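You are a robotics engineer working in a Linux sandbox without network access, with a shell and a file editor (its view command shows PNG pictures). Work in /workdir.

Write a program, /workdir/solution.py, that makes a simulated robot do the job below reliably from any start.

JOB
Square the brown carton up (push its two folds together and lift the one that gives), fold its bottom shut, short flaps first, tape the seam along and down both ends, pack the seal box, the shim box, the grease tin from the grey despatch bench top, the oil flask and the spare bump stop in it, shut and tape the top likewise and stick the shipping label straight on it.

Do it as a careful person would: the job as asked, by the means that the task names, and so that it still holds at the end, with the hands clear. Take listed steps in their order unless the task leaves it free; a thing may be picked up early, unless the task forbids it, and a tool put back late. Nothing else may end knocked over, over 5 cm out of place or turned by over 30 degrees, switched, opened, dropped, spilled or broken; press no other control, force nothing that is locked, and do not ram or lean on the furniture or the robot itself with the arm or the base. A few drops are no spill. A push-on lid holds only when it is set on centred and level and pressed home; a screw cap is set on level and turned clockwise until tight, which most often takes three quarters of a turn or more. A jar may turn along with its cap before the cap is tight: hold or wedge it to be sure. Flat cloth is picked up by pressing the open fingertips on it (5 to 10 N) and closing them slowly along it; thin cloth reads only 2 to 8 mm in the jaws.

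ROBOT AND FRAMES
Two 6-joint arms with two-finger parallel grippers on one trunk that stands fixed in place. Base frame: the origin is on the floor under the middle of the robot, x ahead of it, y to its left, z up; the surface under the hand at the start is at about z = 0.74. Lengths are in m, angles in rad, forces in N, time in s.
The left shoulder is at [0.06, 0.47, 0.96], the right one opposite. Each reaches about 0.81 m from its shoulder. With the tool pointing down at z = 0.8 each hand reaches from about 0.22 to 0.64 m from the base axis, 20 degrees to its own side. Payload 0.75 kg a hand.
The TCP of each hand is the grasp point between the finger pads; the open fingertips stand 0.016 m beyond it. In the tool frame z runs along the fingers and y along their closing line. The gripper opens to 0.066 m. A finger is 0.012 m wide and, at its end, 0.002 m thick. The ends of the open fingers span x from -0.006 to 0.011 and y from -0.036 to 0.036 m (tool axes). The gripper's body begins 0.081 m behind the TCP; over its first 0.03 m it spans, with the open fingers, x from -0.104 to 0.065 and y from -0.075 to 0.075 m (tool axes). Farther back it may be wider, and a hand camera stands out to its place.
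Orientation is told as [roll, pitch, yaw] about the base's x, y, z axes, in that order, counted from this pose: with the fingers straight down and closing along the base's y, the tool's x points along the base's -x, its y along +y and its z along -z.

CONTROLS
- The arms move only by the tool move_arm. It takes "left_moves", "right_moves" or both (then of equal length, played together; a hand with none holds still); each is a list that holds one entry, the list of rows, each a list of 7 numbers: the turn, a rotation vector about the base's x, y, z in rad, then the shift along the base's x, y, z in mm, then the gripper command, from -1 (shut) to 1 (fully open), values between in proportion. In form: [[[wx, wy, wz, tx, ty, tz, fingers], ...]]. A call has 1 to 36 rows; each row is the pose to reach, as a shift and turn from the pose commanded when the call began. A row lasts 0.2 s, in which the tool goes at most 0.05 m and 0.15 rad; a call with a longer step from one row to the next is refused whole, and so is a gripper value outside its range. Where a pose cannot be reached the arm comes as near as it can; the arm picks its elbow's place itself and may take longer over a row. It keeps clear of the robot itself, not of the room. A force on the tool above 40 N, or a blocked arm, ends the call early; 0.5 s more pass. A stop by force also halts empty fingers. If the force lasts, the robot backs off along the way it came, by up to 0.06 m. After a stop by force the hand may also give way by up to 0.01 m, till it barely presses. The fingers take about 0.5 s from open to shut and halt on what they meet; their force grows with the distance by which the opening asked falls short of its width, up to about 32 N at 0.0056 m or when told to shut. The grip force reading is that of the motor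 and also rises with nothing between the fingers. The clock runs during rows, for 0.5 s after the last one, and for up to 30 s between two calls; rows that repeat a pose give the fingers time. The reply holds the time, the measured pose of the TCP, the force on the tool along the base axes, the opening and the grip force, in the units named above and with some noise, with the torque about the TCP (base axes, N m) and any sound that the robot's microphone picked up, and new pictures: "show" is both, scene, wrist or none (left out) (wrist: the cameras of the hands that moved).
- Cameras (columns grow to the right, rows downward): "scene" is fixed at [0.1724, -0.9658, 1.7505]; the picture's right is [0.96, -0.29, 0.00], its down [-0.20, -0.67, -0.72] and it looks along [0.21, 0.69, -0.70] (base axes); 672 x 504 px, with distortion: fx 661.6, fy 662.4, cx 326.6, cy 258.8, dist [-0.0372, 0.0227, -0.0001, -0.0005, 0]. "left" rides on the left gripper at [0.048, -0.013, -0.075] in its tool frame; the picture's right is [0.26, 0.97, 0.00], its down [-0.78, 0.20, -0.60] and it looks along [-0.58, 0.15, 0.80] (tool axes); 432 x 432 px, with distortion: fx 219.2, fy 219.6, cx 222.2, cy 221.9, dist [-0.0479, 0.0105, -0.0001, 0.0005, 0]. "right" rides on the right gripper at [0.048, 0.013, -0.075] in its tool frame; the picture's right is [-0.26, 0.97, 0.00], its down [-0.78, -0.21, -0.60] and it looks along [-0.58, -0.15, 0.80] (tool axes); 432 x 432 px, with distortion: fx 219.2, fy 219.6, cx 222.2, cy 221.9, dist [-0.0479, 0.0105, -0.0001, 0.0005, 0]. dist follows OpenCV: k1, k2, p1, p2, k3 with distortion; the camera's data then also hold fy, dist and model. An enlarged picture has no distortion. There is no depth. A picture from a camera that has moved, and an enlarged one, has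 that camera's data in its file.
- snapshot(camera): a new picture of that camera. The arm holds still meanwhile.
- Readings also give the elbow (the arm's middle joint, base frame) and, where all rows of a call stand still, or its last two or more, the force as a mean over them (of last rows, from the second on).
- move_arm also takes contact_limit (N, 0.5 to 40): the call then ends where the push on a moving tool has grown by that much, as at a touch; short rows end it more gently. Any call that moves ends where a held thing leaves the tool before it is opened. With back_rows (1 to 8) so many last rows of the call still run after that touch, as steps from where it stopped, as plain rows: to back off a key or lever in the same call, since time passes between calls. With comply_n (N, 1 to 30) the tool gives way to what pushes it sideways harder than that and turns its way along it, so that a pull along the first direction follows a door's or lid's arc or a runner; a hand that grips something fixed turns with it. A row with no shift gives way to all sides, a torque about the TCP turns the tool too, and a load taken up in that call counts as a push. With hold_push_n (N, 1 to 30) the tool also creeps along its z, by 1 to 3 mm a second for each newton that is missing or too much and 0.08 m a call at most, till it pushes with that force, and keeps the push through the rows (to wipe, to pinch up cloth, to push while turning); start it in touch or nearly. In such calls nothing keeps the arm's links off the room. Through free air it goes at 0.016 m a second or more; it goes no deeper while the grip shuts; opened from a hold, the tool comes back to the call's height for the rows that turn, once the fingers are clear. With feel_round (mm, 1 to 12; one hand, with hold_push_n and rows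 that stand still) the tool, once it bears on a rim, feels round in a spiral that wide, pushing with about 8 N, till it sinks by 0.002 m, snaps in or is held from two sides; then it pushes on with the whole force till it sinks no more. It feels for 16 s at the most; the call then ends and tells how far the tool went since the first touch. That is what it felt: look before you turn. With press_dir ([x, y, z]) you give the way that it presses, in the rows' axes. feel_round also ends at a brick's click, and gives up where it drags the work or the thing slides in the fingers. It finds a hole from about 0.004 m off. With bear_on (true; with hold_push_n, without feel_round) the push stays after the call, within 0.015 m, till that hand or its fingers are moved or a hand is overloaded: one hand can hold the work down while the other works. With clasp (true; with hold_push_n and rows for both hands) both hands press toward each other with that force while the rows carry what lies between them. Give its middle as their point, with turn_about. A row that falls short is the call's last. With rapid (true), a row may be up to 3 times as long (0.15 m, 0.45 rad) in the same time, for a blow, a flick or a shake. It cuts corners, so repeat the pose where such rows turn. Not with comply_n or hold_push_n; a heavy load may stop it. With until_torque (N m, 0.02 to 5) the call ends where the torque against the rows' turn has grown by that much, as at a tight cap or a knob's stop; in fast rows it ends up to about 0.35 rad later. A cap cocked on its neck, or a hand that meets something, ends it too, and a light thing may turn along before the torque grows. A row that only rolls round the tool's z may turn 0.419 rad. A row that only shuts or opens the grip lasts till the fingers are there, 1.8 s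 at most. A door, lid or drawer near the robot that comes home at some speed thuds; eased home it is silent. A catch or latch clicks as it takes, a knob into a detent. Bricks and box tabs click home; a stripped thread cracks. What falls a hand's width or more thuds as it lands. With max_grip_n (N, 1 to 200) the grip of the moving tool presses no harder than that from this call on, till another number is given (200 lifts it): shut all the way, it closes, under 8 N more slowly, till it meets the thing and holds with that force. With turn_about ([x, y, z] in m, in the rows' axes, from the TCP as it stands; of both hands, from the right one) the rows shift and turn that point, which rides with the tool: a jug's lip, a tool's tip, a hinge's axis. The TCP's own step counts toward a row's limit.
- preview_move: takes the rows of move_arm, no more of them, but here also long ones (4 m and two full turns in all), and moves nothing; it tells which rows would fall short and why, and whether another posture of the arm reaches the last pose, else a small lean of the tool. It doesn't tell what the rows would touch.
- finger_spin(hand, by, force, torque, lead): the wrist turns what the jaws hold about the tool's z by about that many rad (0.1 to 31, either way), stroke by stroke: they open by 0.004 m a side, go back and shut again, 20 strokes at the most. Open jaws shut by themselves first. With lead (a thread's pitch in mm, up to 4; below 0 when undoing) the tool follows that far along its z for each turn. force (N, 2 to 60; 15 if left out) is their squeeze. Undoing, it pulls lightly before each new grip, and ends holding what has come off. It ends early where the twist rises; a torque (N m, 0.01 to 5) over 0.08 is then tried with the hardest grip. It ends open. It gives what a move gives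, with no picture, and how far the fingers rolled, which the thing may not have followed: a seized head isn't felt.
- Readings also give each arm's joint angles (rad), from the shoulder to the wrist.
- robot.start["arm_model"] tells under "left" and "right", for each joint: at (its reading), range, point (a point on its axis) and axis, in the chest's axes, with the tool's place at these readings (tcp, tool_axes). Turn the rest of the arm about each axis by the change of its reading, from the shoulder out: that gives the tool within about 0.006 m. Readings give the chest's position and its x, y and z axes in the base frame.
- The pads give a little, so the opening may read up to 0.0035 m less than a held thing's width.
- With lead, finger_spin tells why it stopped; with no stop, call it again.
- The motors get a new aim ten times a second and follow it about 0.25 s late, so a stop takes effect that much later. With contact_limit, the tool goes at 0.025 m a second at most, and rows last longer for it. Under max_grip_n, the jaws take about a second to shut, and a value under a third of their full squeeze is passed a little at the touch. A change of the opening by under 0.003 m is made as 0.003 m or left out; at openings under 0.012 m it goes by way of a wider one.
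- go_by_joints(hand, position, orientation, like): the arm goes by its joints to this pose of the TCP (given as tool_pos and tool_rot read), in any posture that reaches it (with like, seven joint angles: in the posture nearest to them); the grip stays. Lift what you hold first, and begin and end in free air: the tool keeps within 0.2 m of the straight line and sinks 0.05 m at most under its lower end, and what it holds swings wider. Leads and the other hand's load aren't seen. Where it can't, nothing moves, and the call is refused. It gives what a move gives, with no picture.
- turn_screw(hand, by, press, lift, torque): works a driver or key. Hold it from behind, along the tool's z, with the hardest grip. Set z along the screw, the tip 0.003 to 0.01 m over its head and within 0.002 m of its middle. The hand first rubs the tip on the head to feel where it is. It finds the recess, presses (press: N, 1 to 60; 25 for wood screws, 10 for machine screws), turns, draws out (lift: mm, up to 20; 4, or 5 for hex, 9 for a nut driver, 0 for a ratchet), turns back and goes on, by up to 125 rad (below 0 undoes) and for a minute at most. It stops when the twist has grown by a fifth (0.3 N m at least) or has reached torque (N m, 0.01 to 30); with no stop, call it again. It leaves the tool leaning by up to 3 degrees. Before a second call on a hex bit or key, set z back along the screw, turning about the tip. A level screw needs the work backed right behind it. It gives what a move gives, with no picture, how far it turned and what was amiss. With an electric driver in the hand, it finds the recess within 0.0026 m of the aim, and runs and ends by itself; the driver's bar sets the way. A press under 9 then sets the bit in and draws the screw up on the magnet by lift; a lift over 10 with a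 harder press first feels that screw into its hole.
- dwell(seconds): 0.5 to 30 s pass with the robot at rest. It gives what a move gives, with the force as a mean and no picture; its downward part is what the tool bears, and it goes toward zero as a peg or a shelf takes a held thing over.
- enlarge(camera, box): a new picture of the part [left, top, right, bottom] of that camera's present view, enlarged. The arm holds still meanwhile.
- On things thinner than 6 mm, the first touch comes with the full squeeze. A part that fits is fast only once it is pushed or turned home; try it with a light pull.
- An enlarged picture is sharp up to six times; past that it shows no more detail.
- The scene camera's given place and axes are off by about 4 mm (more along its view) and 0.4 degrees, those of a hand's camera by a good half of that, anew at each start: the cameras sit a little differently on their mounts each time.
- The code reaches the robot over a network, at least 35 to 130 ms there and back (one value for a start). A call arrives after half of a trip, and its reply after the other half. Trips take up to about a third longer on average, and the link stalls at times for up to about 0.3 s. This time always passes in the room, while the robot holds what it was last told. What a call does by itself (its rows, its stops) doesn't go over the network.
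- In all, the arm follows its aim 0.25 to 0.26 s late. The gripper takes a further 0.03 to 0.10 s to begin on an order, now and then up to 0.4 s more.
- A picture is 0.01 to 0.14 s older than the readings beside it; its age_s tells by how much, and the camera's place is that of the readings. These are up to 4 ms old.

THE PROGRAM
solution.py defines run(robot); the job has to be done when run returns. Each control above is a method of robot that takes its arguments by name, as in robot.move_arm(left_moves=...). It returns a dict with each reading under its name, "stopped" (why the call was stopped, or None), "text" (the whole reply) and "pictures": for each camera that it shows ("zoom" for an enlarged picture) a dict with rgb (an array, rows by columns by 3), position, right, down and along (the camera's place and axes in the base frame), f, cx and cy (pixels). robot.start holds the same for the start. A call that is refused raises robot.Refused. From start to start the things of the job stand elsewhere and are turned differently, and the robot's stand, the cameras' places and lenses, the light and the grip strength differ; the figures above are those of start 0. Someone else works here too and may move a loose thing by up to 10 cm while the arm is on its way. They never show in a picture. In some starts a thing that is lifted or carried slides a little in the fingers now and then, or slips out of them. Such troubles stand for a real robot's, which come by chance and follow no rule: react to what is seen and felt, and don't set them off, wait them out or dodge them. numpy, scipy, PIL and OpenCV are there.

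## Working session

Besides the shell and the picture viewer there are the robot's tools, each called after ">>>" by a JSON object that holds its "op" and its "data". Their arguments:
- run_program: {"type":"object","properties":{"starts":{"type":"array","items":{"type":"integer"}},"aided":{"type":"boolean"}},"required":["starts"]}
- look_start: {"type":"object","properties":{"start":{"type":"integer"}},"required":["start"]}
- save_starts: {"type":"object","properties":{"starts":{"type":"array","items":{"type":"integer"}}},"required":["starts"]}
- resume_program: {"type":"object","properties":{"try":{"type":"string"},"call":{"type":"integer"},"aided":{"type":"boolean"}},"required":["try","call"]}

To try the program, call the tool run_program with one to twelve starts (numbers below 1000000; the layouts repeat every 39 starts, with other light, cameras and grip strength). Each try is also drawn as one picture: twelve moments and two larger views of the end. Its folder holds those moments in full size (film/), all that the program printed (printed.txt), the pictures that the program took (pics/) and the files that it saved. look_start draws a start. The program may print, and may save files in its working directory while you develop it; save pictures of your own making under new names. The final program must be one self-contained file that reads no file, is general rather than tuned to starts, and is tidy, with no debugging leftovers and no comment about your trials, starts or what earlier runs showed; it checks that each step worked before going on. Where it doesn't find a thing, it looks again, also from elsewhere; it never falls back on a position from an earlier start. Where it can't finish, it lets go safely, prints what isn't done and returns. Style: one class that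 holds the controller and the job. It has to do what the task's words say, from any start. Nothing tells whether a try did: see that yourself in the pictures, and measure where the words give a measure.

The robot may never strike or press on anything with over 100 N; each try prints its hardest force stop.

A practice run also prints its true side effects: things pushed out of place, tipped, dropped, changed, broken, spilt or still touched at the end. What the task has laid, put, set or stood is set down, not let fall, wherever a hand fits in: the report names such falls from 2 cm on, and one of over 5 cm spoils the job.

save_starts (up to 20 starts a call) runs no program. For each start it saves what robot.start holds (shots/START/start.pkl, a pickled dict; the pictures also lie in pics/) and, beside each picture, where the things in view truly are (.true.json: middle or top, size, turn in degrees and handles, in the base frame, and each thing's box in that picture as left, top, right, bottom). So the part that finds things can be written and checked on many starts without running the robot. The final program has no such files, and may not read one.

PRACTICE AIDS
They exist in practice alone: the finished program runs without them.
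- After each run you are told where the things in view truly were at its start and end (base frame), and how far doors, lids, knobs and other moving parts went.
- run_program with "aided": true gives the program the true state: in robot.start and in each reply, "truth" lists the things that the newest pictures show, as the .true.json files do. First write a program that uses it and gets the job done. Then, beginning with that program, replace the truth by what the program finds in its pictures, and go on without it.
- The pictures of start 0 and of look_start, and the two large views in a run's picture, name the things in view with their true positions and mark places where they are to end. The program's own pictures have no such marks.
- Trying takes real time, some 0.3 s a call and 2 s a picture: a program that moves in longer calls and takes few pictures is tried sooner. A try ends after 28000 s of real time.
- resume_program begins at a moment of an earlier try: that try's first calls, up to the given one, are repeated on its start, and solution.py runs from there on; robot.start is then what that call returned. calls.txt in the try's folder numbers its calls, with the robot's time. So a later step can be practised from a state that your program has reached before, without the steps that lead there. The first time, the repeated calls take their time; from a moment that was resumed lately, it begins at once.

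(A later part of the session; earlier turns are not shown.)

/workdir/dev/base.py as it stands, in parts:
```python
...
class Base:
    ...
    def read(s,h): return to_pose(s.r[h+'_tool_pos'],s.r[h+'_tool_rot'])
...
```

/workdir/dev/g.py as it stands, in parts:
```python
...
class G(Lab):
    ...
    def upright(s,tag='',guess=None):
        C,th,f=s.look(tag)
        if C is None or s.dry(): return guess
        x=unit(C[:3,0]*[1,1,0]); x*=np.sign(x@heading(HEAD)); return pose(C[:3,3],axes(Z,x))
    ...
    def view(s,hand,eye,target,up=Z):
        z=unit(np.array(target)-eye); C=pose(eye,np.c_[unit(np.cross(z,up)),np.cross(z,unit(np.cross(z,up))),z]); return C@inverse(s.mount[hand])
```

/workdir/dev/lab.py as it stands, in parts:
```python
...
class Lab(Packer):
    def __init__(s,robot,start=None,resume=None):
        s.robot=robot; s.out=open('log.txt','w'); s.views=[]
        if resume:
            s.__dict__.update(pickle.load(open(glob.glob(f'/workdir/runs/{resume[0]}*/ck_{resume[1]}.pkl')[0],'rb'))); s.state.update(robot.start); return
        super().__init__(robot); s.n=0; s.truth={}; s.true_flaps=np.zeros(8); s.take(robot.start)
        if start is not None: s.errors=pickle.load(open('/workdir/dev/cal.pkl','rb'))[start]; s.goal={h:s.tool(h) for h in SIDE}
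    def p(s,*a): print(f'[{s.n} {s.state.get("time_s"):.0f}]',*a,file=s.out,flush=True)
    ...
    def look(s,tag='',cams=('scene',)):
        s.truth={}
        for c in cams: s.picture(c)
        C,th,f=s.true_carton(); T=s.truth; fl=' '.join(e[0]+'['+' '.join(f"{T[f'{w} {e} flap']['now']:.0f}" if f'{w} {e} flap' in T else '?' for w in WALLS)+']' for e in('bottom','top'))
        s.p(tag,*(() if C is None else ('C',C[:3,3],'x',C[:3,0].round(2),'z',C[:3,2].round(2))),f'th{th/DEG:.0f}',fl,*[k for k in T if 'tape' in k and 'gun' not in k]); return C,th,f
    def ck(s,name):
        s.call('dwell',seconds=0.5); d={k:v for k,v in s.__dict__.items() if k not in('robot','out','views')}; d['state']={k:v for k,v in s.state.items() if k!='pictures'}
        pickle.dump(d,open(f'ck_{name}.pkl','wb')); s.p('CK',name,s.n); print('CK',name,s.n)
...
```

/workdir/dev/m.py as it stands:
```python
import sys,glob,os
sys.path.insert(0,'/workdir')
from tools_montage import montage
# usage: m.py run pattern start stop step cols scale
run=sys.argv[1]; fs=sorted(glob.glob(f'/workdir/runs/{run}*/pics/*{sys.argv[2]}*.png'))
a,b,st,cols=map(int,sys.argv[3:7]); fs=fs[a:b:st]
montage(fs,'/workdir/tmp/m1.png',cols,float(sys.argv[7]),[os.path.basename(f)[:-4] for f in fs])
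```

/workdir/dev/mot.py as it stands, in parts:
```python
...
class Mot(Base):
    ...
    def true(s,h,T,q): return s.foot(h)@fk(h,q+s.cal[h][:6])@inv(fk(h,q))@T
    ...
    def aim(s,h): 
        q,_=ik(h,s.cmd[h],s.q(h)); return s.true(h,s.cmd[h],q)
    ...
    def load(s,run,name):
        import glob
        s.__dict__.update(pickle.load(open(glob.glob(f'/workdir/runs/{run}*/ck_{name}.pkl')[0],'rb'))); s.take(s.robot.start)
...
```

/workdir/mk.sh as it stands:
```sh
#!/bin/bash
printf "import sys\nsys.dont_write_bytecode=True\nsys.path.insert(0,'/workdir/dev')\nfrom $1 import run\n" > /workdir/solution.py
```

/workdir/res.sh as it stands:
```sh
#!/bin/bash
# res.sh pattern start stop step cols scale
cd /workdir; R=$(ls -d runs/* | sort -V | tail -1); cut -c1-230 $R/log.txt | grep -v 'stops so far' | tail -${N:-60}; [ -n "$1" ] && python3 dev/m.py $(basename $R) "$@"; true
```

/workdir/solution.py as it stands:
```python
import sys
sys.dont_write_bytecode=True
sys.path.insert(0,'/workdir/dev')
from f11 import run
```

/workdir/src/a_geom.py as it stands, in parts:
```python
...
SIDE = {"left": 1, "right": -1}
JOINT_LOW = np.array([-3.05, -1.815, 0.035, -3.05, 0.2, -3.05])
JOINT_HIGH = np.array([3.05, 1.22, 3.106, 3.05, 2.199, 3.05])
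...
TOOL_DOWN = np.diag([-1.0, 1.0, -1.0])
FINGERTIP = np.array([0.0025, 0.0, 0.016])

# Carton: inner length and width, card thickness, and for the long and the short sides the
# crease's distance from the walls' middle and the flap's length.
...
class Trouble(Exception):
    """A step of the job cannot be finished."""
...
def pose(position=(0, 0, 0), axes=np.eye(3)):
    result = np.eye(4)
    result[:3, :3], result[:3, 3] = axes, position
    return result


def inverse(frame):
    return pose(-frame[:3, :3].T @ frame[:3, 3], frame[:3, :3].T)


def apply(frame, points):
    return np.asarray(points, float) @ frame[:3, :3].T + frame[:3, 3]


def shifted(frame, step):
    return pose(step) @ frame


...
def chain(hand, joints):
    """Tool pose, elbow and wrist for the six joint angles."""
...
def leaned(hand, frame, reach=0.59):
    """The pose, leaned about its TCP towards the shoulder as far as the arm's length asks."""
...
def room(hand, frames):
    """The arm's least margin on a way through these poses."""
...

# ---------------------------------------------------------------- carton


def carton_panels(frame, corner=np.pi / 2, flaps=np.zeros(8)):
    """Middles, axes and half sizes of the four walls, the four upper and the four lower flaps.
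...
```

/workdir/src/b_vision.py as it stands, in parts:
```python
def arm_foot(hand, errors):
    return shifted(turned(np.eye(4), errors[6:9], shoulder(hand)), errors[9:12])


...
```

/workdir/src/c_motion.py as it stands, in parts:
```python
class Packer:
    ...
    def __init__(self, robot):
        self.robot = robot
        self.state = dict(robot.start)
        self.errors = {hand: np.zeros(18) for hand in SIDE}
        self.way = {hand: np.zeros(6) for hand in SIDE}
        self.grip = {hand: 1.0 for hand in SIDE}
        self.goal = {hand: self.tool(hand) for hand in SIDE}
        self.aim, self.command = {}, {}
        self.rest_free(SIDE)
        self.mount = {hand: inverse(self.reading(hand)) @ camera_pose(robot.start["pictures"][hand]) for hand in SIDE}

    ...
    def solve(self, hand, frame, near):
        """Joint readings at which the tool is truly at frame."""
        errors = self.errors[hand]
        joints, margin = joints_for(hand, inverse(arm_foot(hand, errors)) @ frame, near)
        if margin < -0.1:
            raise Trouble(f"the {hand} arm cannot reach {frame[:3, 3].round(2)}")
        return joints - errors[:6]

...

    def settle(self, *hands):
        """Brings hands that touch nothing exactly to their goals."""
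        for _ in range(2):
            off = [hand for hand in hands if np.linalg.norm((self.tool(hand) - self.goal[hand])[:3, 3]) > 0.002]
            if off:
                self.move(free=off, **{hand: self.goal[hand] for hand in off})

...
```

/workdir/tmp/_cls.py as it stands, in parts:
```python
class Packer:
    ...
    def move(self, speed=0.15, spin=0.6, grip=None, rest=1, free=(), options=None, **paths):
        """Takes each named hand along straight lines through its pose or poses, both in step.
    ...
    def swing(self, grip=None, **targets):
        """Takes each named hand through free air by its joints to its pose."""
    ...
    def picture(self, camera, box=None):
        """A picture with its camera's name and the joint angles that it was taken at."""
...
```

View /workdir/tmp/m1.png

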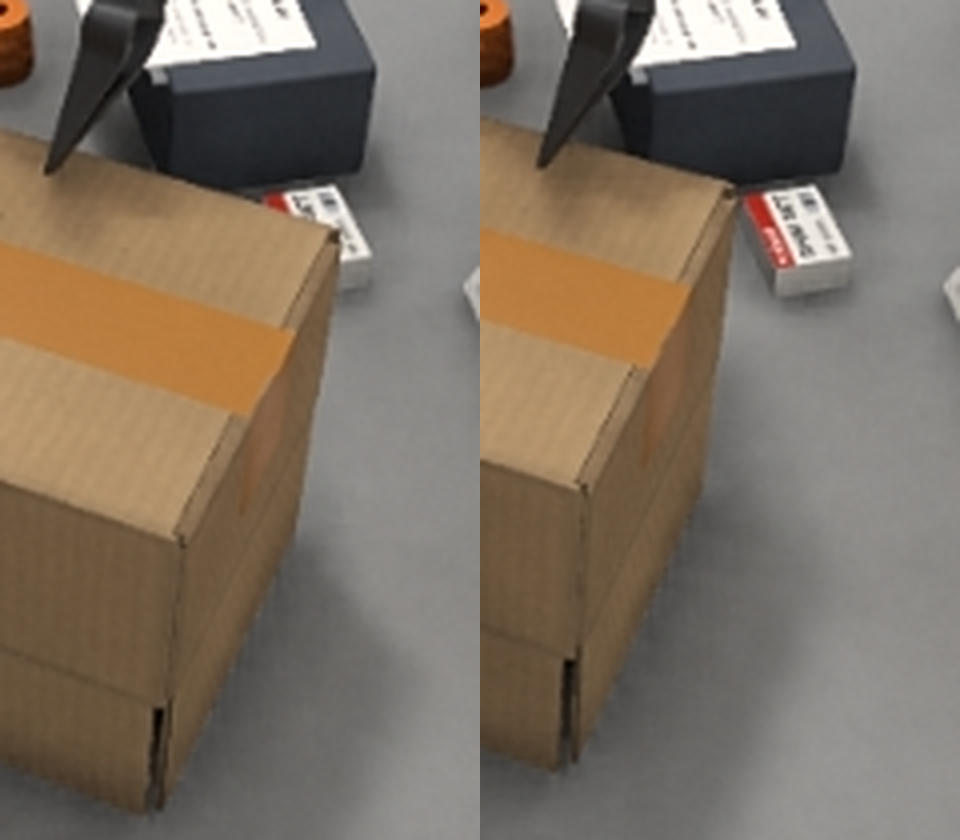

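```bash
cd /workdir
cat tmp/lay.py; cat tmp/lay2.py; cat > tmp/l5.py <<'E'
import sys; sys.path.insert(0,'/workdir/tmp')
import json,glob,numpy as np
for k in range(39):
    T={}
    for f in glob.glob(f'/workdir/shots/{k}/pics/*.true.json'):
        for t in json.load(open(f))['things']: T[t['name']]=t
    def g(n):
        t=[v for a,v in T.items() if n in a]
        return '(  ?    ?    ?)' if not t else f"({t[0]['centre'][0]*100:3.0f} {t[0]['centre'][1]*100:3.0f} {t[0].get('yaw',0):4.0f})"
    c=T['brown carton']; a=np.radians(c['yaw']); m=np.array(c['centre'][:2])+.085*np.array([np.cos(a),np.sin(a)])
    print(f"{k:2d} C({m[0]*100:3.0f} {m[1]*100:3.0f} {c['yaw']:4.0f})",*[n[:3]+g(n) for n in('feeder','shipping','seal','shim','grease','oil','bump','leaflet')])
print(T.keys())
E
python3 tmp/l5.py
```

```text
import sys; sys.path.insert(0,'/workdir/dev')
from cart import *
def layout(k):
    T={}
    for c in('scene','left','right'):
        d=json.load(open(f'/workdir/shots/{k}/pics/000_{c}.true.json'))
        for t in d['things']+d.get('others',[]): T[t['name']]=t
    return T
if __name__=='__main__':
    d=json.load(open('/workdir/shots/3/pics/000_scene.true.json')); print(d.keys(), [t['name'] for k in d if isinstance(d[k],list) for t in d[k] if isinstance(t,dict)])
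    import collections; print(collections.Counter(n for k in range(39) for n in layout(k)))
from lay import *
def carton(k):
    T=layout(k)
    if 'brown carton' in T: t=T['brown carton']; return pose([*t['centre'][:2],.7435],rz(D(t['yaw'])))
    t=T['brown carton inside']; R=rz(D(t['yaw'])); return pose(np.r_[t['top'][:2],.7435]+R[:,1]*.045,R)
ITEMS=('seal box','shim box','grease tin','oil flask','spare bump stop')
if __name__=='__main__':
    S=330; W,H=int(1.3*S),int(.72*S); ims=[]
    uv=lambda P:np.round(np.c_[(.5-np.asarray(P)[:,1])*S,(.8-np.asarray(P)[:,0])*S]).astype(np.int32)
    for k in range(39):
        p=pickle.load(open(f'/workdir/shots/{k}/start.pkl','rb'))['pictures']['scene']; T=cam_pose(p)
        j,i=np.meshgrid(np.arange(W),np.arange(H)); P=np.stack([.8-i/S,.5-j/S,0*i+.745],-1); u=project(p,T,P).astype(np.float32)
        im=cv2.remap(p['rgb'],u[...,0],u[...,1],cv2.INTER_LINEAR); L=layout(k); C=carton(k)
        cv2.polylines(im,[uv(app(C,[[-.12,-.136,0],[.29,-.136,0],[.29,.136,0],[-.12,.136,0]]))],True,(0,255,0))
        for n in ITEMS+('shipping label',):
            t=L[n]; a,b=np.array(t['size'][:2])/2; cv2.polylines(im,[uv(app(pose(t['centre'],rz(D(t['yaw']))),[[-a,-b,0],[a,-b,0],[a,b,0],[-a,b,0]]))],True,(255,0,255))
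        cv2.line(im,*map(tuple,uv([[.1,0],[.8,0]])),(0,255,255)); cv2.line(im,*map(tuple,uv([[.4,.5],[.4,-.8]])),(0,255,255)); cv2.putText(im,str(k),(5,20),0,.7,(255,255,0),2); ims.append(im)
        if k<39: print(k,C[:2,3],round(np.degrees(np.arctan2(C[1,0],C[0,0]))),'| items in carton frame X',np.array([app(inv(C),L[n]['centre'])[0] for n in ITEMS]).max().round(2),'miny',min(L[n]['centre'][1] for n in ITEMS),'maxx',max(L[n]['centre'][0] for n in ITEMS),'label',L['shipping label']['centre'][:2],L['shipping label']['yaw'])
    save('/workdir/tmp/m1.png',ims[:20],4); save('/workdir/tmp/m2.png',ims[20:],4)
 0 C( 43 -23  -57) fee(  ?    ?    ?) shi( 64  11  -61) sea( 59  26 -176) shi( 30  16  -44) gre( 37   8  -70) oil( 38  27 -150) bum( 51  10 -136) lea(  ?    ?    ?)
 1 C( 47 -20  -90) fee( 65  14  -90) shi( 62  14  -90) sea( 46  29  163) shi( 42  11 -175) gre( 34  21  -52) oil( 44  19  -93) bum( 54   7  147) lea(  ?    ?    ?)
 2 C( 48 -24  -82) fee(  ?    ?    ?) shi( 62  12  -86) sea( 26  -3  -80) shi( 37   4 -115) gre( 49   8  123) oil( 45  20  121) bum( 30  20 -138) lea(  ?    ?    ?)
 3 C( 44 -28  -71) fee(  ?    ?    ?) shi( 67  11 -110) sea( 34  18  -15) shi( 40   2 -159) gre( 48   6  -72) oil( 47  16   20) bum( 58  -6  164) lea(  ?    ?    ?)
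 4 C( 40 -39 -100) fee( 55  -0  -90) shi( 52  -0  -90) sea( 33  15   15) shi( 26  -8   85) gre( 34 -11  -83) oil( 39  -1   24) bum( 44  10   37) lea(  ?    ?    ?)
 5 C( 38 -31 -113) fee( 56   5  -81) shi( 54   4  -81) sea( 33   0   78) shi( 24  11   11) gre( 24  -1   52) oil( 33  19 -142) bum( 42   4  132) lea(  ?    ?    ?)
 6 C( 45 -32  -76) fee(  ?    ?    ?) shi( 59   5  -69) sea( 23  15  106) shi( 36  -1  169) gre( 27  -2    3) oil( 42  25   31) bum( 38  14  143) lea(  ?    ?    ?)
 7 C( 44 -21  -92) fee( 54  10 -103) shi( 52  10 -103) sea( 28  21  -94) shi( 24   3 -119) gre( 24 -17   69) oil( 38  12   79) bum( 25  -5  -81) lea(  ?    ?    ?)
 8 C( 31 -23  -96) fee(  ?    ?    ?) shi( 59   4 -102) sea( 28  19 -138) shi( 24   4  -69) gre( 40  28   92) oil( 38   9   34) bum( 49  -0  -83) lea(  ?    ?    ?)
 9 C( 39 -25  -63) fee(  ?    ?    ?) shi( 51  17  -99) sea( 31  25  157) shi( 42   7  169) gre( 32   1   47) oil( 27  11  -98) bum( 56  -3  141) lea(  ?    ?    ?)
10 C( 35 -32  -80) fee( 50   2  -75) shi( 47   2  -75) sea( 24  13 -160) shi( 34  -4  -68) gre( 54 -11   70) oil( 34  21  178) bum( 38  12    4) lea(  ?    ?    ?)
11 C( 35 -19  -73) fee(  ?    ?    ?) shi( 51  21  -84) sea( 35  23   14) shi( 33   9    7) gre( 53   3    9) oil( 30  33    1) bum( 53  33  -61) lea(  ?    ?    ?)
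12 C( 37 -12 -109) fee( 58  25  -72) shi( 55  24  -72) sea( 37  38   96) shi( 23  13   71) gre( 39  16  116) oil( 44  29  -93) bum( 24  27   -1) lea(  ?    ?    ?)
13 C( 39 -25  -85) fee( 55  13  -79) shi( 52  12  -79) sea( 32  15  119) shi( 25  -0  -48) gre( 37   5   84) oil( 39  29 -157) bum( 42  14  160) lea(  ?    ?    ?)
14 C( 37 -31  -84) fee( 59   8  -90) shi( 57   8  -90) sea( 46  25  -98) shi( 32   1 -147) gre( 48  -1  140) oil( 26  11  102) bum( 33  26   13) lea(  ?    ?    ?)
15 C( 33 -10 -106) fee( 59  24 -102) shi( 56  25 -102) sea( 24  21  -68) shi( 34  28   41) gre( 32  18 -102) oil( 51  39  125) bum( 48  13  177) lea(  ?    ?    ?)
16 C( 31 -31  -72) fee( 58   8  -74) shi( 56   7  -74) sea( 35   9   -3) shi( 31  -4 -149) gre( 61  -5 -105) oil( 25   7  -86) bum( 44   2  -19) lea(  ?    ?    ?)
17 C( 45 -28  -73) fee( 56   8  -84) shi( 54   8  -84) sea( 32  24   58) shi( 36   1  -83) gre( 38  14  166) oil( 45  24   27) bum( 45   2  -79) lea(  ?    ?    ?)
18 C( 37 -25  -90) fee(  ?    ?    ?) shi( 52  10  -90) sea( 38  -1  175) shi( 24   1 -103) gre( 45  20 -159) oil( 34  14  -93) bum( 53  -2  -80) lea(  ?    ?    ?)
19 C( 45 -18  -68) fee( 63  14 -100) shi( 61  14 -100) sea( 36  29  171) shi( 36  14    8) gre( 24   9  -25) oil( 50  19   61) bum( 58   2 -135) lea(  ?    ?    ?)
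20 C( 41 -30  -64) fee(  ?    ?    ?) shi( 60   6  -99) sea( 34   9   18) shi( 45   0  -49) gre( 33  -3   94) oil( 48  17  -77) bum( 55 -14   10) lea(  ?    ?    ?)
21 C( 37 -15  -90) fee(  ?    ?    ?) shi( 52  20  -90) sea( 26  24  -87) shi( 56   8   93) gre( 33  14  -80) oil( 34  24  -93) bum( 43  26  -16) lea(  ?    ?    ?)
22 C( 45 -23  -77) fee(  ?    ?    ?) shi( 56  15 -106) sea( 29  26  105) shi( 26   2   24) gre( 27  13   85) oil( 43  19  131) bum( 35   9 -171) lea(  ?    ?    ?)
23 C( 43 -21  -65) fee(  ?    ?    ?) shi( 63   8  -66) sea( 46  17  -45) shi( 26   2  -98) gre( 33   6  -24) oil( 36  24   58) bum( 49   7  -79) lea(  ?    ?    ?)
24 C( 46 -23  -73) fee(  ?    ?    ?) shi( 69  15  -92) sea( 43   5  -77) shi( 39  16 -109) gre( 34  30   77) oil( 53  21 -154) bum( 65  26    3) lea(  ?    ?    ?)Traceback (most recent call last):
  File "/workdir/tmp/l5.py", line 10, in <module>
    c=T['brown carton']; a=np.radians(c['yaw']); m=np.array(c['centre'][:2])+.085*np.array([np.cos(a),np.sin(a)])
      ~^^^^^^^^^^^^^^^^
KeyError: 'brown carton'
```

```bash
cd /workdir; cat > dev/f13.py <<'E'
from g import *
def run(robot):
    s=G(robot,resume=('042','back')); K=s.K
    s.move(left=shifted(s.goal['left'],Z*.08),free=['left'])
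    L=np.array([.49,.195,.815])
    s.swing(left=s.view('left',L+[-.13,.0,.10],L,-Z)); s.look('',['left']); s.picture('left',[110,110,330,330])
    for k,v in s.truth.items():
        if 'label' in k: s.p(v)
    s.move(left=s.view('left',L+[-.10,.09,.04],L,-Z)); s.picture('left',[110,110,330,330])
    s.ck('label')
E
cd dev; python3 dry.py f13 042 back; cd ..; ./mk.sh f13; python3 - <<'E'
import json
for k in (21,1):
  for t in json.load(open(f'/workdir/shots/{k}/pics/000_scene.true.json'))['things']:
    if 'label' in t['name']: print(t)
E
```

```text
DRY left margin -0.05 [ 0.572  0.297  2.096 -0.01   0.15  -0.139] [0.449 0.22  0.844]
DRY left margin -0.13 [ 0.529  0.307  2.136  0.552  0.072 -0.828] [0.453 0.231 0.838]
DRY left margin -0.09 [ 0.481  0.332  2.166  1.515  0.108 -1.922] [0.451 0.241 0.824]
DRY left margin -0.09 [ 0.481  0.332  2.166  1.515  0.108 -1.922] [0.451 0.241 0.824]
CK label 193
dry ok 248.0
{'name': 'shipping label', 'centre': [0.525, 0.195, 0.815], 'size': [0.076, 0.114, 0.0], 'yaw': -90.0, 'tilt': 0, 'foot_top_z': [0.814, 0.816], 'box': [348, 159, 409, 188]}
{'name': 'shipping label', 'centre': [0.625, 0.145, 0.815], 'size': [0.076, 0.114, 0.0], 'yaw': -90.0, 'tilt': 0, 'foot_top_z': [0.814, 0.816], 'box': [329, 186, 386, 211]}
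{'name': 'label feeder', 'centre': [0.651, 0.145, 0.777], 'size': [0.12, 0.118, 0.075], 'yaw': -90.0, 'tilt': 0, 'foot_top_z': [0.74, 0.815], 'box': [338, 180, 401, 240]}
```

```bash
cd /workdir; sed -i 's/L+\[-.10,.09,.04\]/L+[-.11,-.06,.055]/' dev/f13.py; cd dev; python3 dry.py f13 042 back
```

```text
CK label 193
dry ok 247.6
```

>>> {"op": "run_program", "data": {"starts": [21], "aided": true}}

```text
start 21: the program ran to its end; ended at 7 s after 7 calls; force stops 0; side effects: none; picture: runs/043_start21/film.png
truly, at the start (base frame, m): brown carton middle [0.37, -0.065, 0.742], turned -90.0 degrees; seal box middle [0.255, 0.235, 0.756], turned -87.0 degrees; brown carton inside top [0.325, -0.065, 0.828], turned -90.0 degrees; shim box middle [0.565, 0.08, 0.751], turned 93.0 degrees; grease tin middle [0.33, 0.135, 0.753], turned -80.0 degrees; oil flask middle [0.34, 0.243, 0.755], turned -93.0 degrees; spare bump stop middle [0.433, 0.264, 0.76], turned -16.0 degrees; shipping label middle [0.525, 0.195, 0.815], turned -90.0 degrees; brown carton left wall middle [0.37, -0.03, 0.749], turned to 2.0 degrees (shut 90.0, open 0.0); brown carton left bottom flap middle [0.28, -0.03, 0.749], turned to 0.0 degrees (shut 90.0, open 0.0); brown carton front bottom flap middle [0.276, -0.065, 0.742], turned to 0.0 degrees (shut 90.0, open 0.0); brown carton left top flap middle [0.46, -0.03, 0.749], turned to 0.0 degrees (shut 90.0, open 0.0); brown carton front top flap middle [0.464, -0.065, 0.742], turned to 0.0 degrees (shut 90.0, open 0.0); brown carton back wall middle [0.37, -0.235, 0.752], turned to 178.0 degrees (shut 90.0, open 0.0); brown carton back bottom flap middle [0.276, -0.235, 0.752], turned to 0.0 degrees (shut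 90.0, open 0.0); brown carton back top flap middle [0.464, -0.235, 0.752], turned to 0.0 degrees (shut 90.0, open 0.0)
truly, at the end (base frame, m): brown carton middle [0.37, -0.065, 0.742], turned -90.0 degrees; seal box middle [0.255, 0.235, 0.756], turned -87.0 degrees; brown carton inside top [0.325, -0.065, 0.828], turned -90.0 degrees; shim box middle [0.565, 0.08, 0.751], turned 93.0 degrees; grease tin middle [0.33, 0.135, 0.753], turned -80.0 degrees; oil flask middle [0.34, 0.243, 0.755], turned -93.0 degrees; spare bump stop middle [0.433, 0.264, 0.76], turned -16.0 degrees; shipping label middle [0.525, 0.195, 0.815], turned -90.0 degrees; label feeder middle [0.551, 0.195, 0.777], turned -90.0 degrees; brown carton left top flap middle [0.46, -0.03, 0.749], turned to 0.0 degrees (shut 90.0, open 0.0); brown carton left wall middle [0.37, -0.03, 0.749], turned to 2.0 degrees (shut 90.0, open 0.0); brown carton left bottom flap middle [0.28, -0.03, 0.749], turned to 0.0 degrees (shut 90.0, open 0.0); brown carton front bottom flap middle [0.276, -0.065, 0.742], turned to 0.0 degrees (shut 90.0, open 0.0); brown carton front top flap middle [0.464, -0.065, 0.742], turned to 0.0 degrees (shut 90.0, open 0.0); brown carton back wall middle [0.37, -0.235, 0.752], turned to 178.0 degrees (shut 90.0, open 0.0); brown carton back bottom flap middle [0.276, -0.235, 0.752], turned to 0.0 degrees (shut 90.0, open 0.0)
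truly, parts that move: brown carton left wall turns from 90 (shut) to 0 (open) degrees: 2 at the start, 2 to 2 on the way, 2 at the end; brown carton left bottom flap turns from 90 (shut) to 0 (open) degrees: 0 at the start, 0 to 0 on the way, 0 at the end; brown carton front bottom flap turns from 90 (shut) to 0 (open) degrees: 0 at the start, 0 to 0 on the way, 0 at the end; brown carton left top flap turns from 90 (shut) to 0 (open) degrees: 0 at the start, 0 to 0 on the way, 0 at the end; brown carton front top flap turns from 90 (shut) to 0 (open) degrees: 0 at the start, 0 to 0 on the way, 0 at the end; brown carton back wall turns from 90 (shut) to 0 (open) degrees: 178 at the start, 178 to 178 on the way, 178 at the end; brown carton back bottom flap turns from 90 (shut) to 0 (open) degrees: 0 at the start, 0 to 0 on the way, 0 at the end; brown carton back top flap turns from 90 (shut) to 0 (open) degrees: 0 at the start, 0 to 0 on the way, 0 at the end
CK label 193
```

>>> {"op": "resume_program", "data": {"try": "042_start21", "call": 186, "aided": true}}

```text
start 21: the program crashed; ended at 245 s after 2 calls; force stops 1, the hardest at 56 N; side effects: none; picture: runs/044_start21/film.png
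truly, at the start (base frame, m): brown carton middle [0.37, -0.065, 0.742], turned -90.0 degrees; seal box middle [0.255, 0.235, 0.756], turned -87.0 degrees; brown carton inside top [0.325, -0.065, 0.828], turned -90.0 degrees; shim box middle [0.565, 0.08, 0.751], turned 93.0 degrees; grease tin middle [0.33, 0.135, 0.753], turned -80.0 degrees; oil flask middle [0.34, 0.243, 0.755], turned -93.0 degrees; spare bump stop middle [0.433, 0.264, 0.76], turned -16.0 degrees; shipping label middle [0.525, 0.195, 0.815], turned -90.0 degrees; brown carton left wall middle [0.37, -0.03, 0.749], turned to 2.0 degrees (shut 90.0, open 0.0); brown carton left bottom flap middle [0.28, -0.03, 0.749], turned to 0.0 degrees (shut 90.0, open 0.0); brown carton front bottom flap middle [0.276, -0.065, 0.742], turned to 0.0 degrees (shut 90.0, open 0.0); brown carton left top flap middle [0.46, -0.03, 0.749], turned to 0.0 degrees (shut 90.0, open 0.0); brown carton front top flap middle [0.464, -0.065, 0.742], turned to 0.0 degrees (shut 90.0, open 0.0); brown carton back wall middle [0.37, -0.235, 0.752], turned to 178.0 degrees (shut 90.0, open 0.0); brown carton back bottom flap middle [0.276, -0.235, 0.752], turned to 0.0 degrees (shut 90.0, open 0.0); brown carton back top flap middle [0.464, -0.235, 0.752], turned to 0.0 degrees (shut 90.0, open 0.0)
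truly, at the end (base frame, m): brown carton middle [0.393, -0.118, 0.888], turned -4.0 degrees; seal box middle [0.255, 0.235, 0.756], turned -87.0 degrees; brown carton inside top [0.396, -0.03, 0.931], turned -4.0 degrees; shim box middle [0.565, 0.08, 0.751], turned 93.0 degrees; oil flask middle [0.34, 0.255, 0.755], turned -93.0 degrees; spare bump stop middle [0.433, 0.264, 0.76], turned -16.0 degrees; shipping label middle [0.525, 0.195, 0.815], turned -90.0 degrees; brown carton back bottom flap middle [0.4, 0.013, 0.937], turned to 90.3 degrees (shut 90.0, open 0.0); brown carton back wall middle [0.407, 0.056, 0.886], turned to 90.4 degrees (shut 90.0, open 0.0); brown carton left bottom flap middle [0.318, -0.024, 0.927], turned to 90.0 degrees (shut 90.0, open 0.0); brown carton left wall middle [0.279, -0.022, 0.876], turned to 89.6 degrees (shut 90.0, open 0.0); brown carton front bottom flap middle [0.392, -0.074, 0.938], turned to 90.2 degrees (shut 90.0, open 0.0); brown carton right bottom flap middle [0.474, -0.036, 0.94], turned to 90.0 degrees (shut 90.0, open 0.0); brown carton left top flap middle [0.289, -0.023, 0.787], turned to 2.7 degrees (shut 90.0, open 0.0); brown carton right wall middle [0.521, -0.04, 0.897], turned to 89.6 degrees (shut 90.0, open 0.0); red tape gun middle [0.405, -0.496, 0.769], turned 6.0 degrees
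truly, parts that move: brown carton left wall turns from 90 (shut) to 0 (open) degrees: 2 at the start, 2 to 89.6 on the way, 89.6 at the end; brown carton left bottom flap turns from 90 (shut) to 0 (open) degrees: 0 at the start, 0 to 90 on the way, 90 at the end; brown carton front bottom flap turns from 90 (shut) to 0 (open) degrees: 0 at the start, 0 to 90.3 on the way, 90.2 at the end; brown carton left top flap turns from 90 (shut) to 0 (open) degrees: 0 at the start, 0 to 2.7 on the way, 2.7 at the end; brown carton front top flap turns from 90 (shut) to 0 (open) degrees: 0 at the start, 0 to 1.7 on the way, 1 at the end; brown carton back wall turns from 90 (shut) to 0 (open) degrees: 178 at the start, 90.3 to 178 on the way, 90.4 at the end; brown carton back bottom flap turns from 90 (shut) to 0 (open) degrees: 0 at the start, 0 to 90.3 on the way, 90.3 at the end; brown carton back top flap turns from 90 (shut) to 0 (open) degrees: 0 at the start, 0 to 0 on the way, 0 at the end
Traceback (most recent call last):
  File "/workdir/dev/f13.py", line 6, in run
    s.swing(left=s.view('left',L+[-.13,.0,.10],L,-Z)); s.look('',['left']); s.picture('left',[110,110,330,330])
    ~~~~~~~^^^^^^^^^^^^^^^^^^^^^^^^^^^^^^^^^^^^^^^^^^
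  File "/workdir/tmp/_cls.py", line 113, in swing
    raise Trouble("an arm met something on its way")
lab.Trouble: an arm met something on its way
```

```bash
cd /workdir; ./res.sh '' 0 3 1 3 0.9
```

```text
[188 245] text ['stopped in row 7 (left hand): the force on the tool passed its limit at 56 N (the readings are from after the stop); the commanded pose is now the measured one']
```

View /workdir/tmp/m1.png

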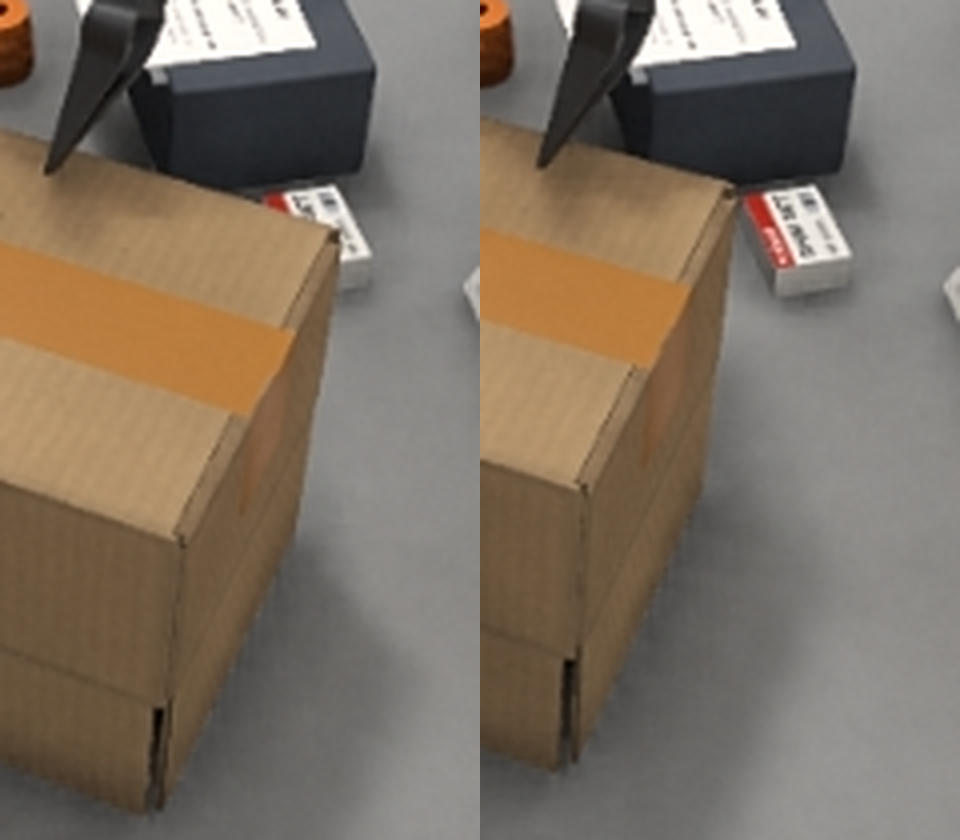

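```bash
cd /workdir; python3 - <<'E'
import json
for k in range(39):
  for c in('scene','left','right'):
    d=json.load(open(f'/workdir/shots/{k}/pics/000_{c}.true.json'))
    for t in d['things']+d.get('others',[]):
      if t['name']=='leaflet' or 'gun' in t['name']: print(k,{a:b for a,b in t.items() if a!='box'})
E
python3 -c "
import json
d=json.load(open('/workdir/shots/3/pics/000_scene.true.json')); print(d.keys()); print([ (t['name'],t.get('size')) for t in d['things']])"; grep -o 'leaflet[^;]*;' runs/*/printed.txt | head -3; python3 - <<'E'
import pickle,glob
d=pickle.load(open(glob.glob('/workdir/runs/042*/ck_back.pkl')[0],'rb'))
print(d['truth'].keys())
d=pickle.load(open(glob.glob('/workdir/runs/042*/ck_taped.pkl')[0],'rb'))
print(d['truth'].keys())
E
```

```text
16 {'name': 'red tape gun', 'centre': [0.422, -0.688, 0.769], 'size': [0.307, 0.125, 0.058], 'yaw': 23.0, 'tilt': 0, 'foot_top_z': [0.74, 0.798], 'handles': [[0.343, -0.74, 0.769]]}
16 {'name': 'red tape gun', 'centre': [0.422, -0.688, 0.769], 'size': [0.307, 0.125, 0.058], 'yaw': 23.0, 'tilt': 0, 'foot_top_z': [0.74, 0.798], 'handles': [[0.343, -0.74, 0.769]]}
16 {'name': 'red tape gun', 'centre': [0.422, -0.688, 0.769], 'size': [0.307, 0.125, 0.058], 'yaw': 23.0, 'tilt': 0, 'foot_top_z': [0.74, 0.798], 'handles': [[0.343, -0.74, 0.769]]}
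26 {'name': 'leaflet', 'centre': [0.656, -0.244, 0.873], 'size': [0.42, 0.193, 0.265], 'yaw': -89.0, 'tilt': 0, 'foot_top_z': [0.74, 1.005]}
26 {'name': 'leaflet', 'centre': [0.656, -0.244, 0.873], 'size': [0.42, 0.193, 0.265], 'yaw': -89.0, 'tilt': 0, 'foot_top_z': [0.74, 1.005]}
26 {'name': 'leaflet', 'centre': [0.656, -0.244, 0.873], 'size': [0.42, 0.193, 0.265], 'yaw': -89.0, 'tilt': 0, 'foot_top_z': [0.74, 1.005]}
dict_keys(['time_s', 'things'])
[('brown carton', [0.24, 0.101, 0.004]), ('seal box', [0.075, 0.05, 0.032]), ('brown carton inside', [0.228, 0.158]), ('shim box', [0.055, 0.04, 0.022]), ('grease tin', [0.051, 0.051, 0.026]), ('oil flask', [0.094, 0.044, 0.03]), ('spare bump stop', [0.044, 0.044, 0.04]), ('shipping label', [0.076, 0.114, 0.0]), ('brown carton back wall', None), ('brown carton back top flap', None), ('brown carton right wall', None), ('brown carton back bottom flap', None), ('brown carton right top flap', None), ('brown carton left wall', None), ('brown carton front top flap', None), ('brown carton right bottom flap', None)]
dict_keys(['carton', 'seal box', 'inside', 'shim box', 'grease tin', 'oil flask', 'spare bump stop', 'shipping label', 'left bottom flap', 'left wall', 'back bottom flap', 'front bottom flap', 'back wall', 'left top flap', 'right bottom flap', 'back top flap'])
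dict_keys(['carton', 'seal box', 'inside', 'shim box', 'oil flask', 'spare bump stop', 'shipping label', 'back bottom flap', 'back wall', 'red tape gun', 'right bottom flap', 'front bottom flap', 'left bottom flap', 'right wall', 'left wall', 'right top flap'])
```

View /workdir/start0/pics/000_scene.png

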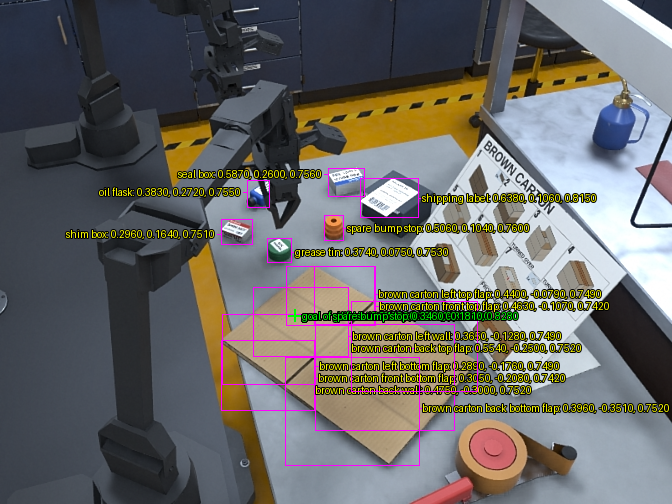

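```bash
cd /workdir; python3 - <<'E'
p='src/a_geom.py'; t=open(p).read()
t=t.replace('''

# ---------------------------------------------------------------- carton
''','''

def arm_balls(hand, joints, opening=0.066):
    """Middles and radii of balls that cover the fingers, the hand and the forearm."""
    tool, elbow, wrist = chain(hand, joints)
    balls = [[0.052, 0, -0.08, 0.022], [-0.095, 0, -0.113, 0.028], [-0.055, 0, -0.113, 0.028],
             [-0.012, 0, -0.115, 0.034], [0, 0, -0.17, 0.034], [0, 0, -0.21, 0.042]]
    for y in (-1, 1):
        balls += [[0.0025, y * (opening / 2 + out), z, radius] for out, z, radius in FINGER_BALLS]
        balls += [[0, y * 0.062, -0.082, 0.02], [0, y * 0.025, -0.082, 0.02]]
    balls = np.array(balls)
    return np.r_[apply(tool, balls[:, :3]), np.linspace(wrist, elbow, 7)[1:]], np.r_[balls[:, 3], [0.045] * 6]


def block_gap(block, points):
    """Distances of points from a block (its frame and half sizes), below 0 inside it."""
    beyond = np.abs(apply(inverse(block[0]), points)) - block[1]
    return np.linalg.norm(np.maximum(beyond, 0), axis=-1) + np.minimum(beyond.max(axis=-1), 0)


# ---------------------------------------------------------------- carton
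''')
t=t.replace('''FINGERTIP = np.array([0.0025, 0.0, 0.016])
''','''FINGERTIP = np.array([0.0025, 0.0, 0.016])
FINGER_BALLS = [(0.001, 0.011, 0.005), (0.004, -0.004, 0.01), (0.007, -0.024, 0.016), (0.011, -0.048, 0.022)]
''')
open(p,'w').write(t)
p='src/c_motion.py'; t=open(p).read()
t=t.replace('''        self.aim, self.command = {}, {}
''','''        self.aim, self.command = {}, {}
        self.blocks = {"bench": (pose([0.7, 0, 0.37]), [0.48, 2, 0.37]), "stand": (pose([-0.2, 0, 0.415]), [0.39, 2, 0.415])}
''')
t=t.replace('''    def settle(self''','''    def clearance(self, hand, joints, skip=()):
        """The gap between an arm at these joint angles and the other arm or anything known on the bench."""
        middles, radii = arm_balls(hand, joints + self.errors[hand][:6], 0.033 * (self.grip[hand] + 1))
        middles = apply(arm_foot(hand, self.errors[hand]), middles)
        others, sizes = arm_balls(OTHER[hand], self.aim[OTHER[hand]])
        gaps = [np.linalg.norm(middles[:, None] - others, axis=2).T - sizes[:, None]]
        gaps += [[block_gap(block, middles)] for name, block in self.blocks.items() if name not in skip]
        return (np.vstack(gaps) - radii).min()

    def travel(self, grip=None, margin=0.025, **targets):
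        """Takes each named hand straight up, over whatever lies between, and straight down to its pose."""
        starts, ends = {}, {}
        for hand, target in targets.items():
            best = None
            for up, down in sorted(np.ndindex(6, 6), key=sum):
                start = leaned(hand, shifted(self.goal[hand], 0.05 * up * Z)) if up else self.goal[hand]
                end = leaned(hand, shifted(target, 0.05 * down * Z)) if down else target
                if min(room(hand, [self.goal[hand], start]) if up else 0, room(hand, [end, target])) < -0.05:
                    continue
                way = np.linspace(self.solve(hand, start, self.aim[hand]), self.solve(hand, end, np.zeros(6)), 15)
                gaps = np.array([self.clearance(hand, joints) for joints in way])
                short = (np.minimum(margin, np.minimum(gaps[0] + RAMP, gaps[-1] + RAMP[::-1])) - gaps).max()
                if best is None or short < best[0]:
                    best = short, start, end
                if short <= 0:
                    break
            if best is None or best[0] > margin:
                raise Trouble(f"the {hand} hand has no free way to {target[:3, 3].round(2)}")
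            _, starts[hand], ends[hand] = best
        if any(starts[hand] is not self.goal[hand] for hand in targets):
            self.move(free=targets, speed=0.2, rest=0, **starts)
        self.swing(grip, **ends)
        if any(ends[hand] is not targets[hand] for hand in targets):
            self.move(free=targets, **targets)

    def settle(self''')
open(p,'w').write(t)
p='src/a_geom.py'; t=open(p).read()
t=t.replace('''JOINT_LOW''','''OTHER = {"left": "right", "right": "left"}
RAMP = 0.006 * np.arange(15)
JOINT_LOW''',1)
open(p,'w').write(t)
p='dev/lab.py'; t=open(p).read()
t=t.replace("s.state.update(robot.start); return","s.state.update(robot.start); s.__dict__.setdefault('blocks',{'bench':(pose([0.7,0,0.37]),[0.48,2,0.37]),'stand':(pose([-0.2,0,0.415]),[0.39,2,0.415])}); return")
open(p,'w').write(t)
E
cat > dev/f13.py <<'E'
from g import *
def run(robot):
    s=G(robot,resume=('042','back')); K=s.K=s.upright('',s.K)
    s.blocks['carton']=(K@pose([0,0,-.04]),[.125,.09,.096]); s.blocks['feeder']=(pose([.551,.195,.777]),[.06,.06,.038]); s.blocks['board']=(pose([.729,-.17,.873]),[.1,.21,.133])
    L=np.array([.49,.195,.815])
    s.travel(left=s.view('left',L+[-.13,.0,.10],L,-Z)); s.look('',['left']); s.picture('left',[110,110,330,330])
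    for k,v in s.truth.items():
        if 'label' in k: s.p(v)
    s.move(left=s.view('left',L+[-.11,-.05,.055],L,-Z)); s.picture('left',[110,110,330,330]); s.p(s.clearance('left',s.aim['left']))
    s.ck('label')
E
cd dev; time python3 dry.py f13 042 back; cat ../tmp/log.txt
```

```text
CK label 195
dry ok 248.4
[187 242]  C [ 0.323 -0.051  0.875] x [ 0.88 -0.48 -0.  ] z [ 0. -0.  1.] th90 b[90 90 90 90] t[? ? -0 3]
[191 247]  C [ 0.323 -0.051  0.875] x [ 0.88 -0.48 -0.  ] z [ 0. -0.  1.] th90 b[90 90 90 90] t[? ? -0 3]
[192 247] {'name': 'shipping label', 'centre': [0.525, 0.195, 0.815], 'size': [0.076, 0.114, 0.0], 'yaw': -90.0, 'tilt': 0, 'foot_top_z': [0.814, 0.816]}
[194 248] 0.02361588677853416
[195 248] CK label 195
real	0m0.696s
user	0m0.693s
sys	0m0.086s
```

>>> {"op": "resume_program", "data": {"try": "042_start21", "call": 186, "aided": true}}

```text
start 21: the program ran to its end; ended at 250 s after 9 calls; force stops 0; side effects: none; picture: runs/045_start21/film.png
truly, at the start (base frame, m): brown carton middle [0.37, -0.065, 0.742], turned -90.0 degrees; seal box middle [0.255, 0.235, 0.756], turned -87.0 degrees; brown carton inside top [0.325, -0.065, 0.828], turned -90.0 degrees; shim box middle [0.565, 0.08, 0.751], turned 93.0 degrees; grease tin middle [0.33, 0.135, 0.753], turned -80.0 degrees; oil flask middle [0.34, 0.243, 0.755], turned -93.0 degrees; spare bump stop middle [0.433, 0.264, 0.76], turned -16.0 degrees; shipping label middle [0.525, 0.195, 0.815], turned -90.0 degrees; brown carton left wall middle [0.37, -0.03, 0.749], turned to 2.0 degrees (shut 90.0, open 0.0); brown carton left bottom flap middle [0.28, -0.03, 0.749], turned to 0.0 degrees (shut 90.0, open 0.0); brown carton front bottom flap middle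 [0.276, -0.065, 0.742], turned to 0.0 degrees (shut 90.0, open 0.0); brown carton left top flap middle [0.46, -0.03, 0.749], turned to 0.0 degrees (shut 90.0, open 0.0); brown carton front top flap middle [0.464, -0.065, 0.742], turned to 0.0 degrees (shut 90.0, open 0.0); brown carton back wall middle [0.37, -0.235, 0.752], turned to 178.0 degrees (shut 90.0, open 0.0); brown carton back bottom flap middle [0.276, -0.235, 0.752], turned to 0.0 degrees (shut 90.0, open 0.0); brown carton back top flap middle [0.464, -0.235, 0.752], turned to 0.0 degrees (shut 90.0, open 0.0)
truly, at the end (base frame, m): brown carton middle [0.281, -0.126, 0.876], turned -28.0 degrees; seal box middle [0.255, 0.235, 0.756], turned -87.0 degrees; brown carton inside top [0.323, -0.05, 0.921], turned -28.0 degrees; shim box middle [0.565, 0.08, 0.751], turned 93.0 degrees; oil flask middle [0.34, 0.255, 0.755], turned -93.0 degrees; spare bump stop middle [0.433, 0.264, 0.76], turned -16.0 degrees; shipping label middle [0.525, 0.195, 0.815], turned -90.0 degrees; label feeder middle [0.551, 0.195, 0.777], turned -90.0 degrees; brown carton back wall middle [0.365, 0.026, 0.876], turned to 90.4 degrees (shut 90.0, open 0.0); red tape gun middle [0.405, -0.496, 0.769], turned 6.0 degrees; brown carton back bottom flap middle [0.344, -0.012, 0.927], turned to 90.3 degrees (shut 90.0, open 0.0); brown carton right bottom flap middle [0.392, -0.087, 0.923], turned to 90.0 degrees (shut 90.0, open 0.0); brown carton right top flap middle [0.43, -0.108, 0.787], turned to 0.0 degrees (shut 90.0, open 0.0); brown carton left bottom flap middle [0.254, -0.013, 0.923], turned to 90.0 degrees (shut 90.0, open 0.0); brown carton right wall middle [0.43, -0.108, 0.876], turned to 89.6 degrees (shut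 90.0, open 0.0); brown carton left wall middle [0.216, 0.008, 0.876], turned to 89.6 degrees (shut 90.0, open 0.0)
truly, parts that move: brown carton left wall turns from 90 (shut) to 0 (open) degrees: 2 at the start, 2 to 89.6 on the way, 89.6 at the end; brown carton left bottom flap turns from 90 (shut) to 0 (open) degrees: 0 at the start, 0 to 90 on the way, 90 at the end; brown carton front bottom flap turns from 90 (shut) to 0 (open) degrees: 0 at the start, 0 to 90.2 on the way, 90.2 at the end; brown carton left top flap turns from 90 (shut) to 0 (open) degrees: 0 at the start, 0 to 2.7 on the way, 2.7 at the end; brown carton front top flap turns from 90 (shut) to 0 (open) degrees: 0 at the start, 0 to 0 on the way, 0 at the end; brown carton back wall turns from 90 (shut) to 0 (open) degrees: 178 at the start, 90.4 to 178 on the way, 90.4 at the end; brown carton back bottom flap turns from 90 (shut) to 0 (open) degrees: 0 at the start, 0 to 90.3 on the way, 90.3 at the end; brown carton back top flap turns from 90 (shut) to 0 (open) degrees: 0 at the start, -0.1 to 0 on the way, -0.1 at the end
CK label 195
```

```bash
cd /workdir; ./res.sh _ 1 4 1 3 0.9
```

```text
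[187 242]  C [ 0.323 -0.051  0.875] x [ 0.88 -0.48 -0.  ] z [ 0. -0.  1.] th90 b[90 90 90 90] t[? ? -0 3]
[191 247]  C [ 0.323 -0.05   0.875] x [ 0.88 -0.48  0.  ] z [-0.  0.  1.] th90 b[? 90 90 90] t[? 0 ? ?]
[192 247] {'name': 'shipping label', 'centre': [0.525, 0.195, 0.815], 'size': [0.076, 0.114, 0.0], 'yaw': -90.0, 'tilt': 0, 'foot_top_z': [0.814, 0.816]}
[192 247] {'name': 'label feeder', 'centre': [0.551, 0.195, 0.777], 'size': [0.12, 0.118, 0.075], 'yaw': -90.0, 'tilt': 0, 'foot_top_z': [0.74, 0.815]}
[194 249] 0.02361588677853416
[195 250] CK label 195
```

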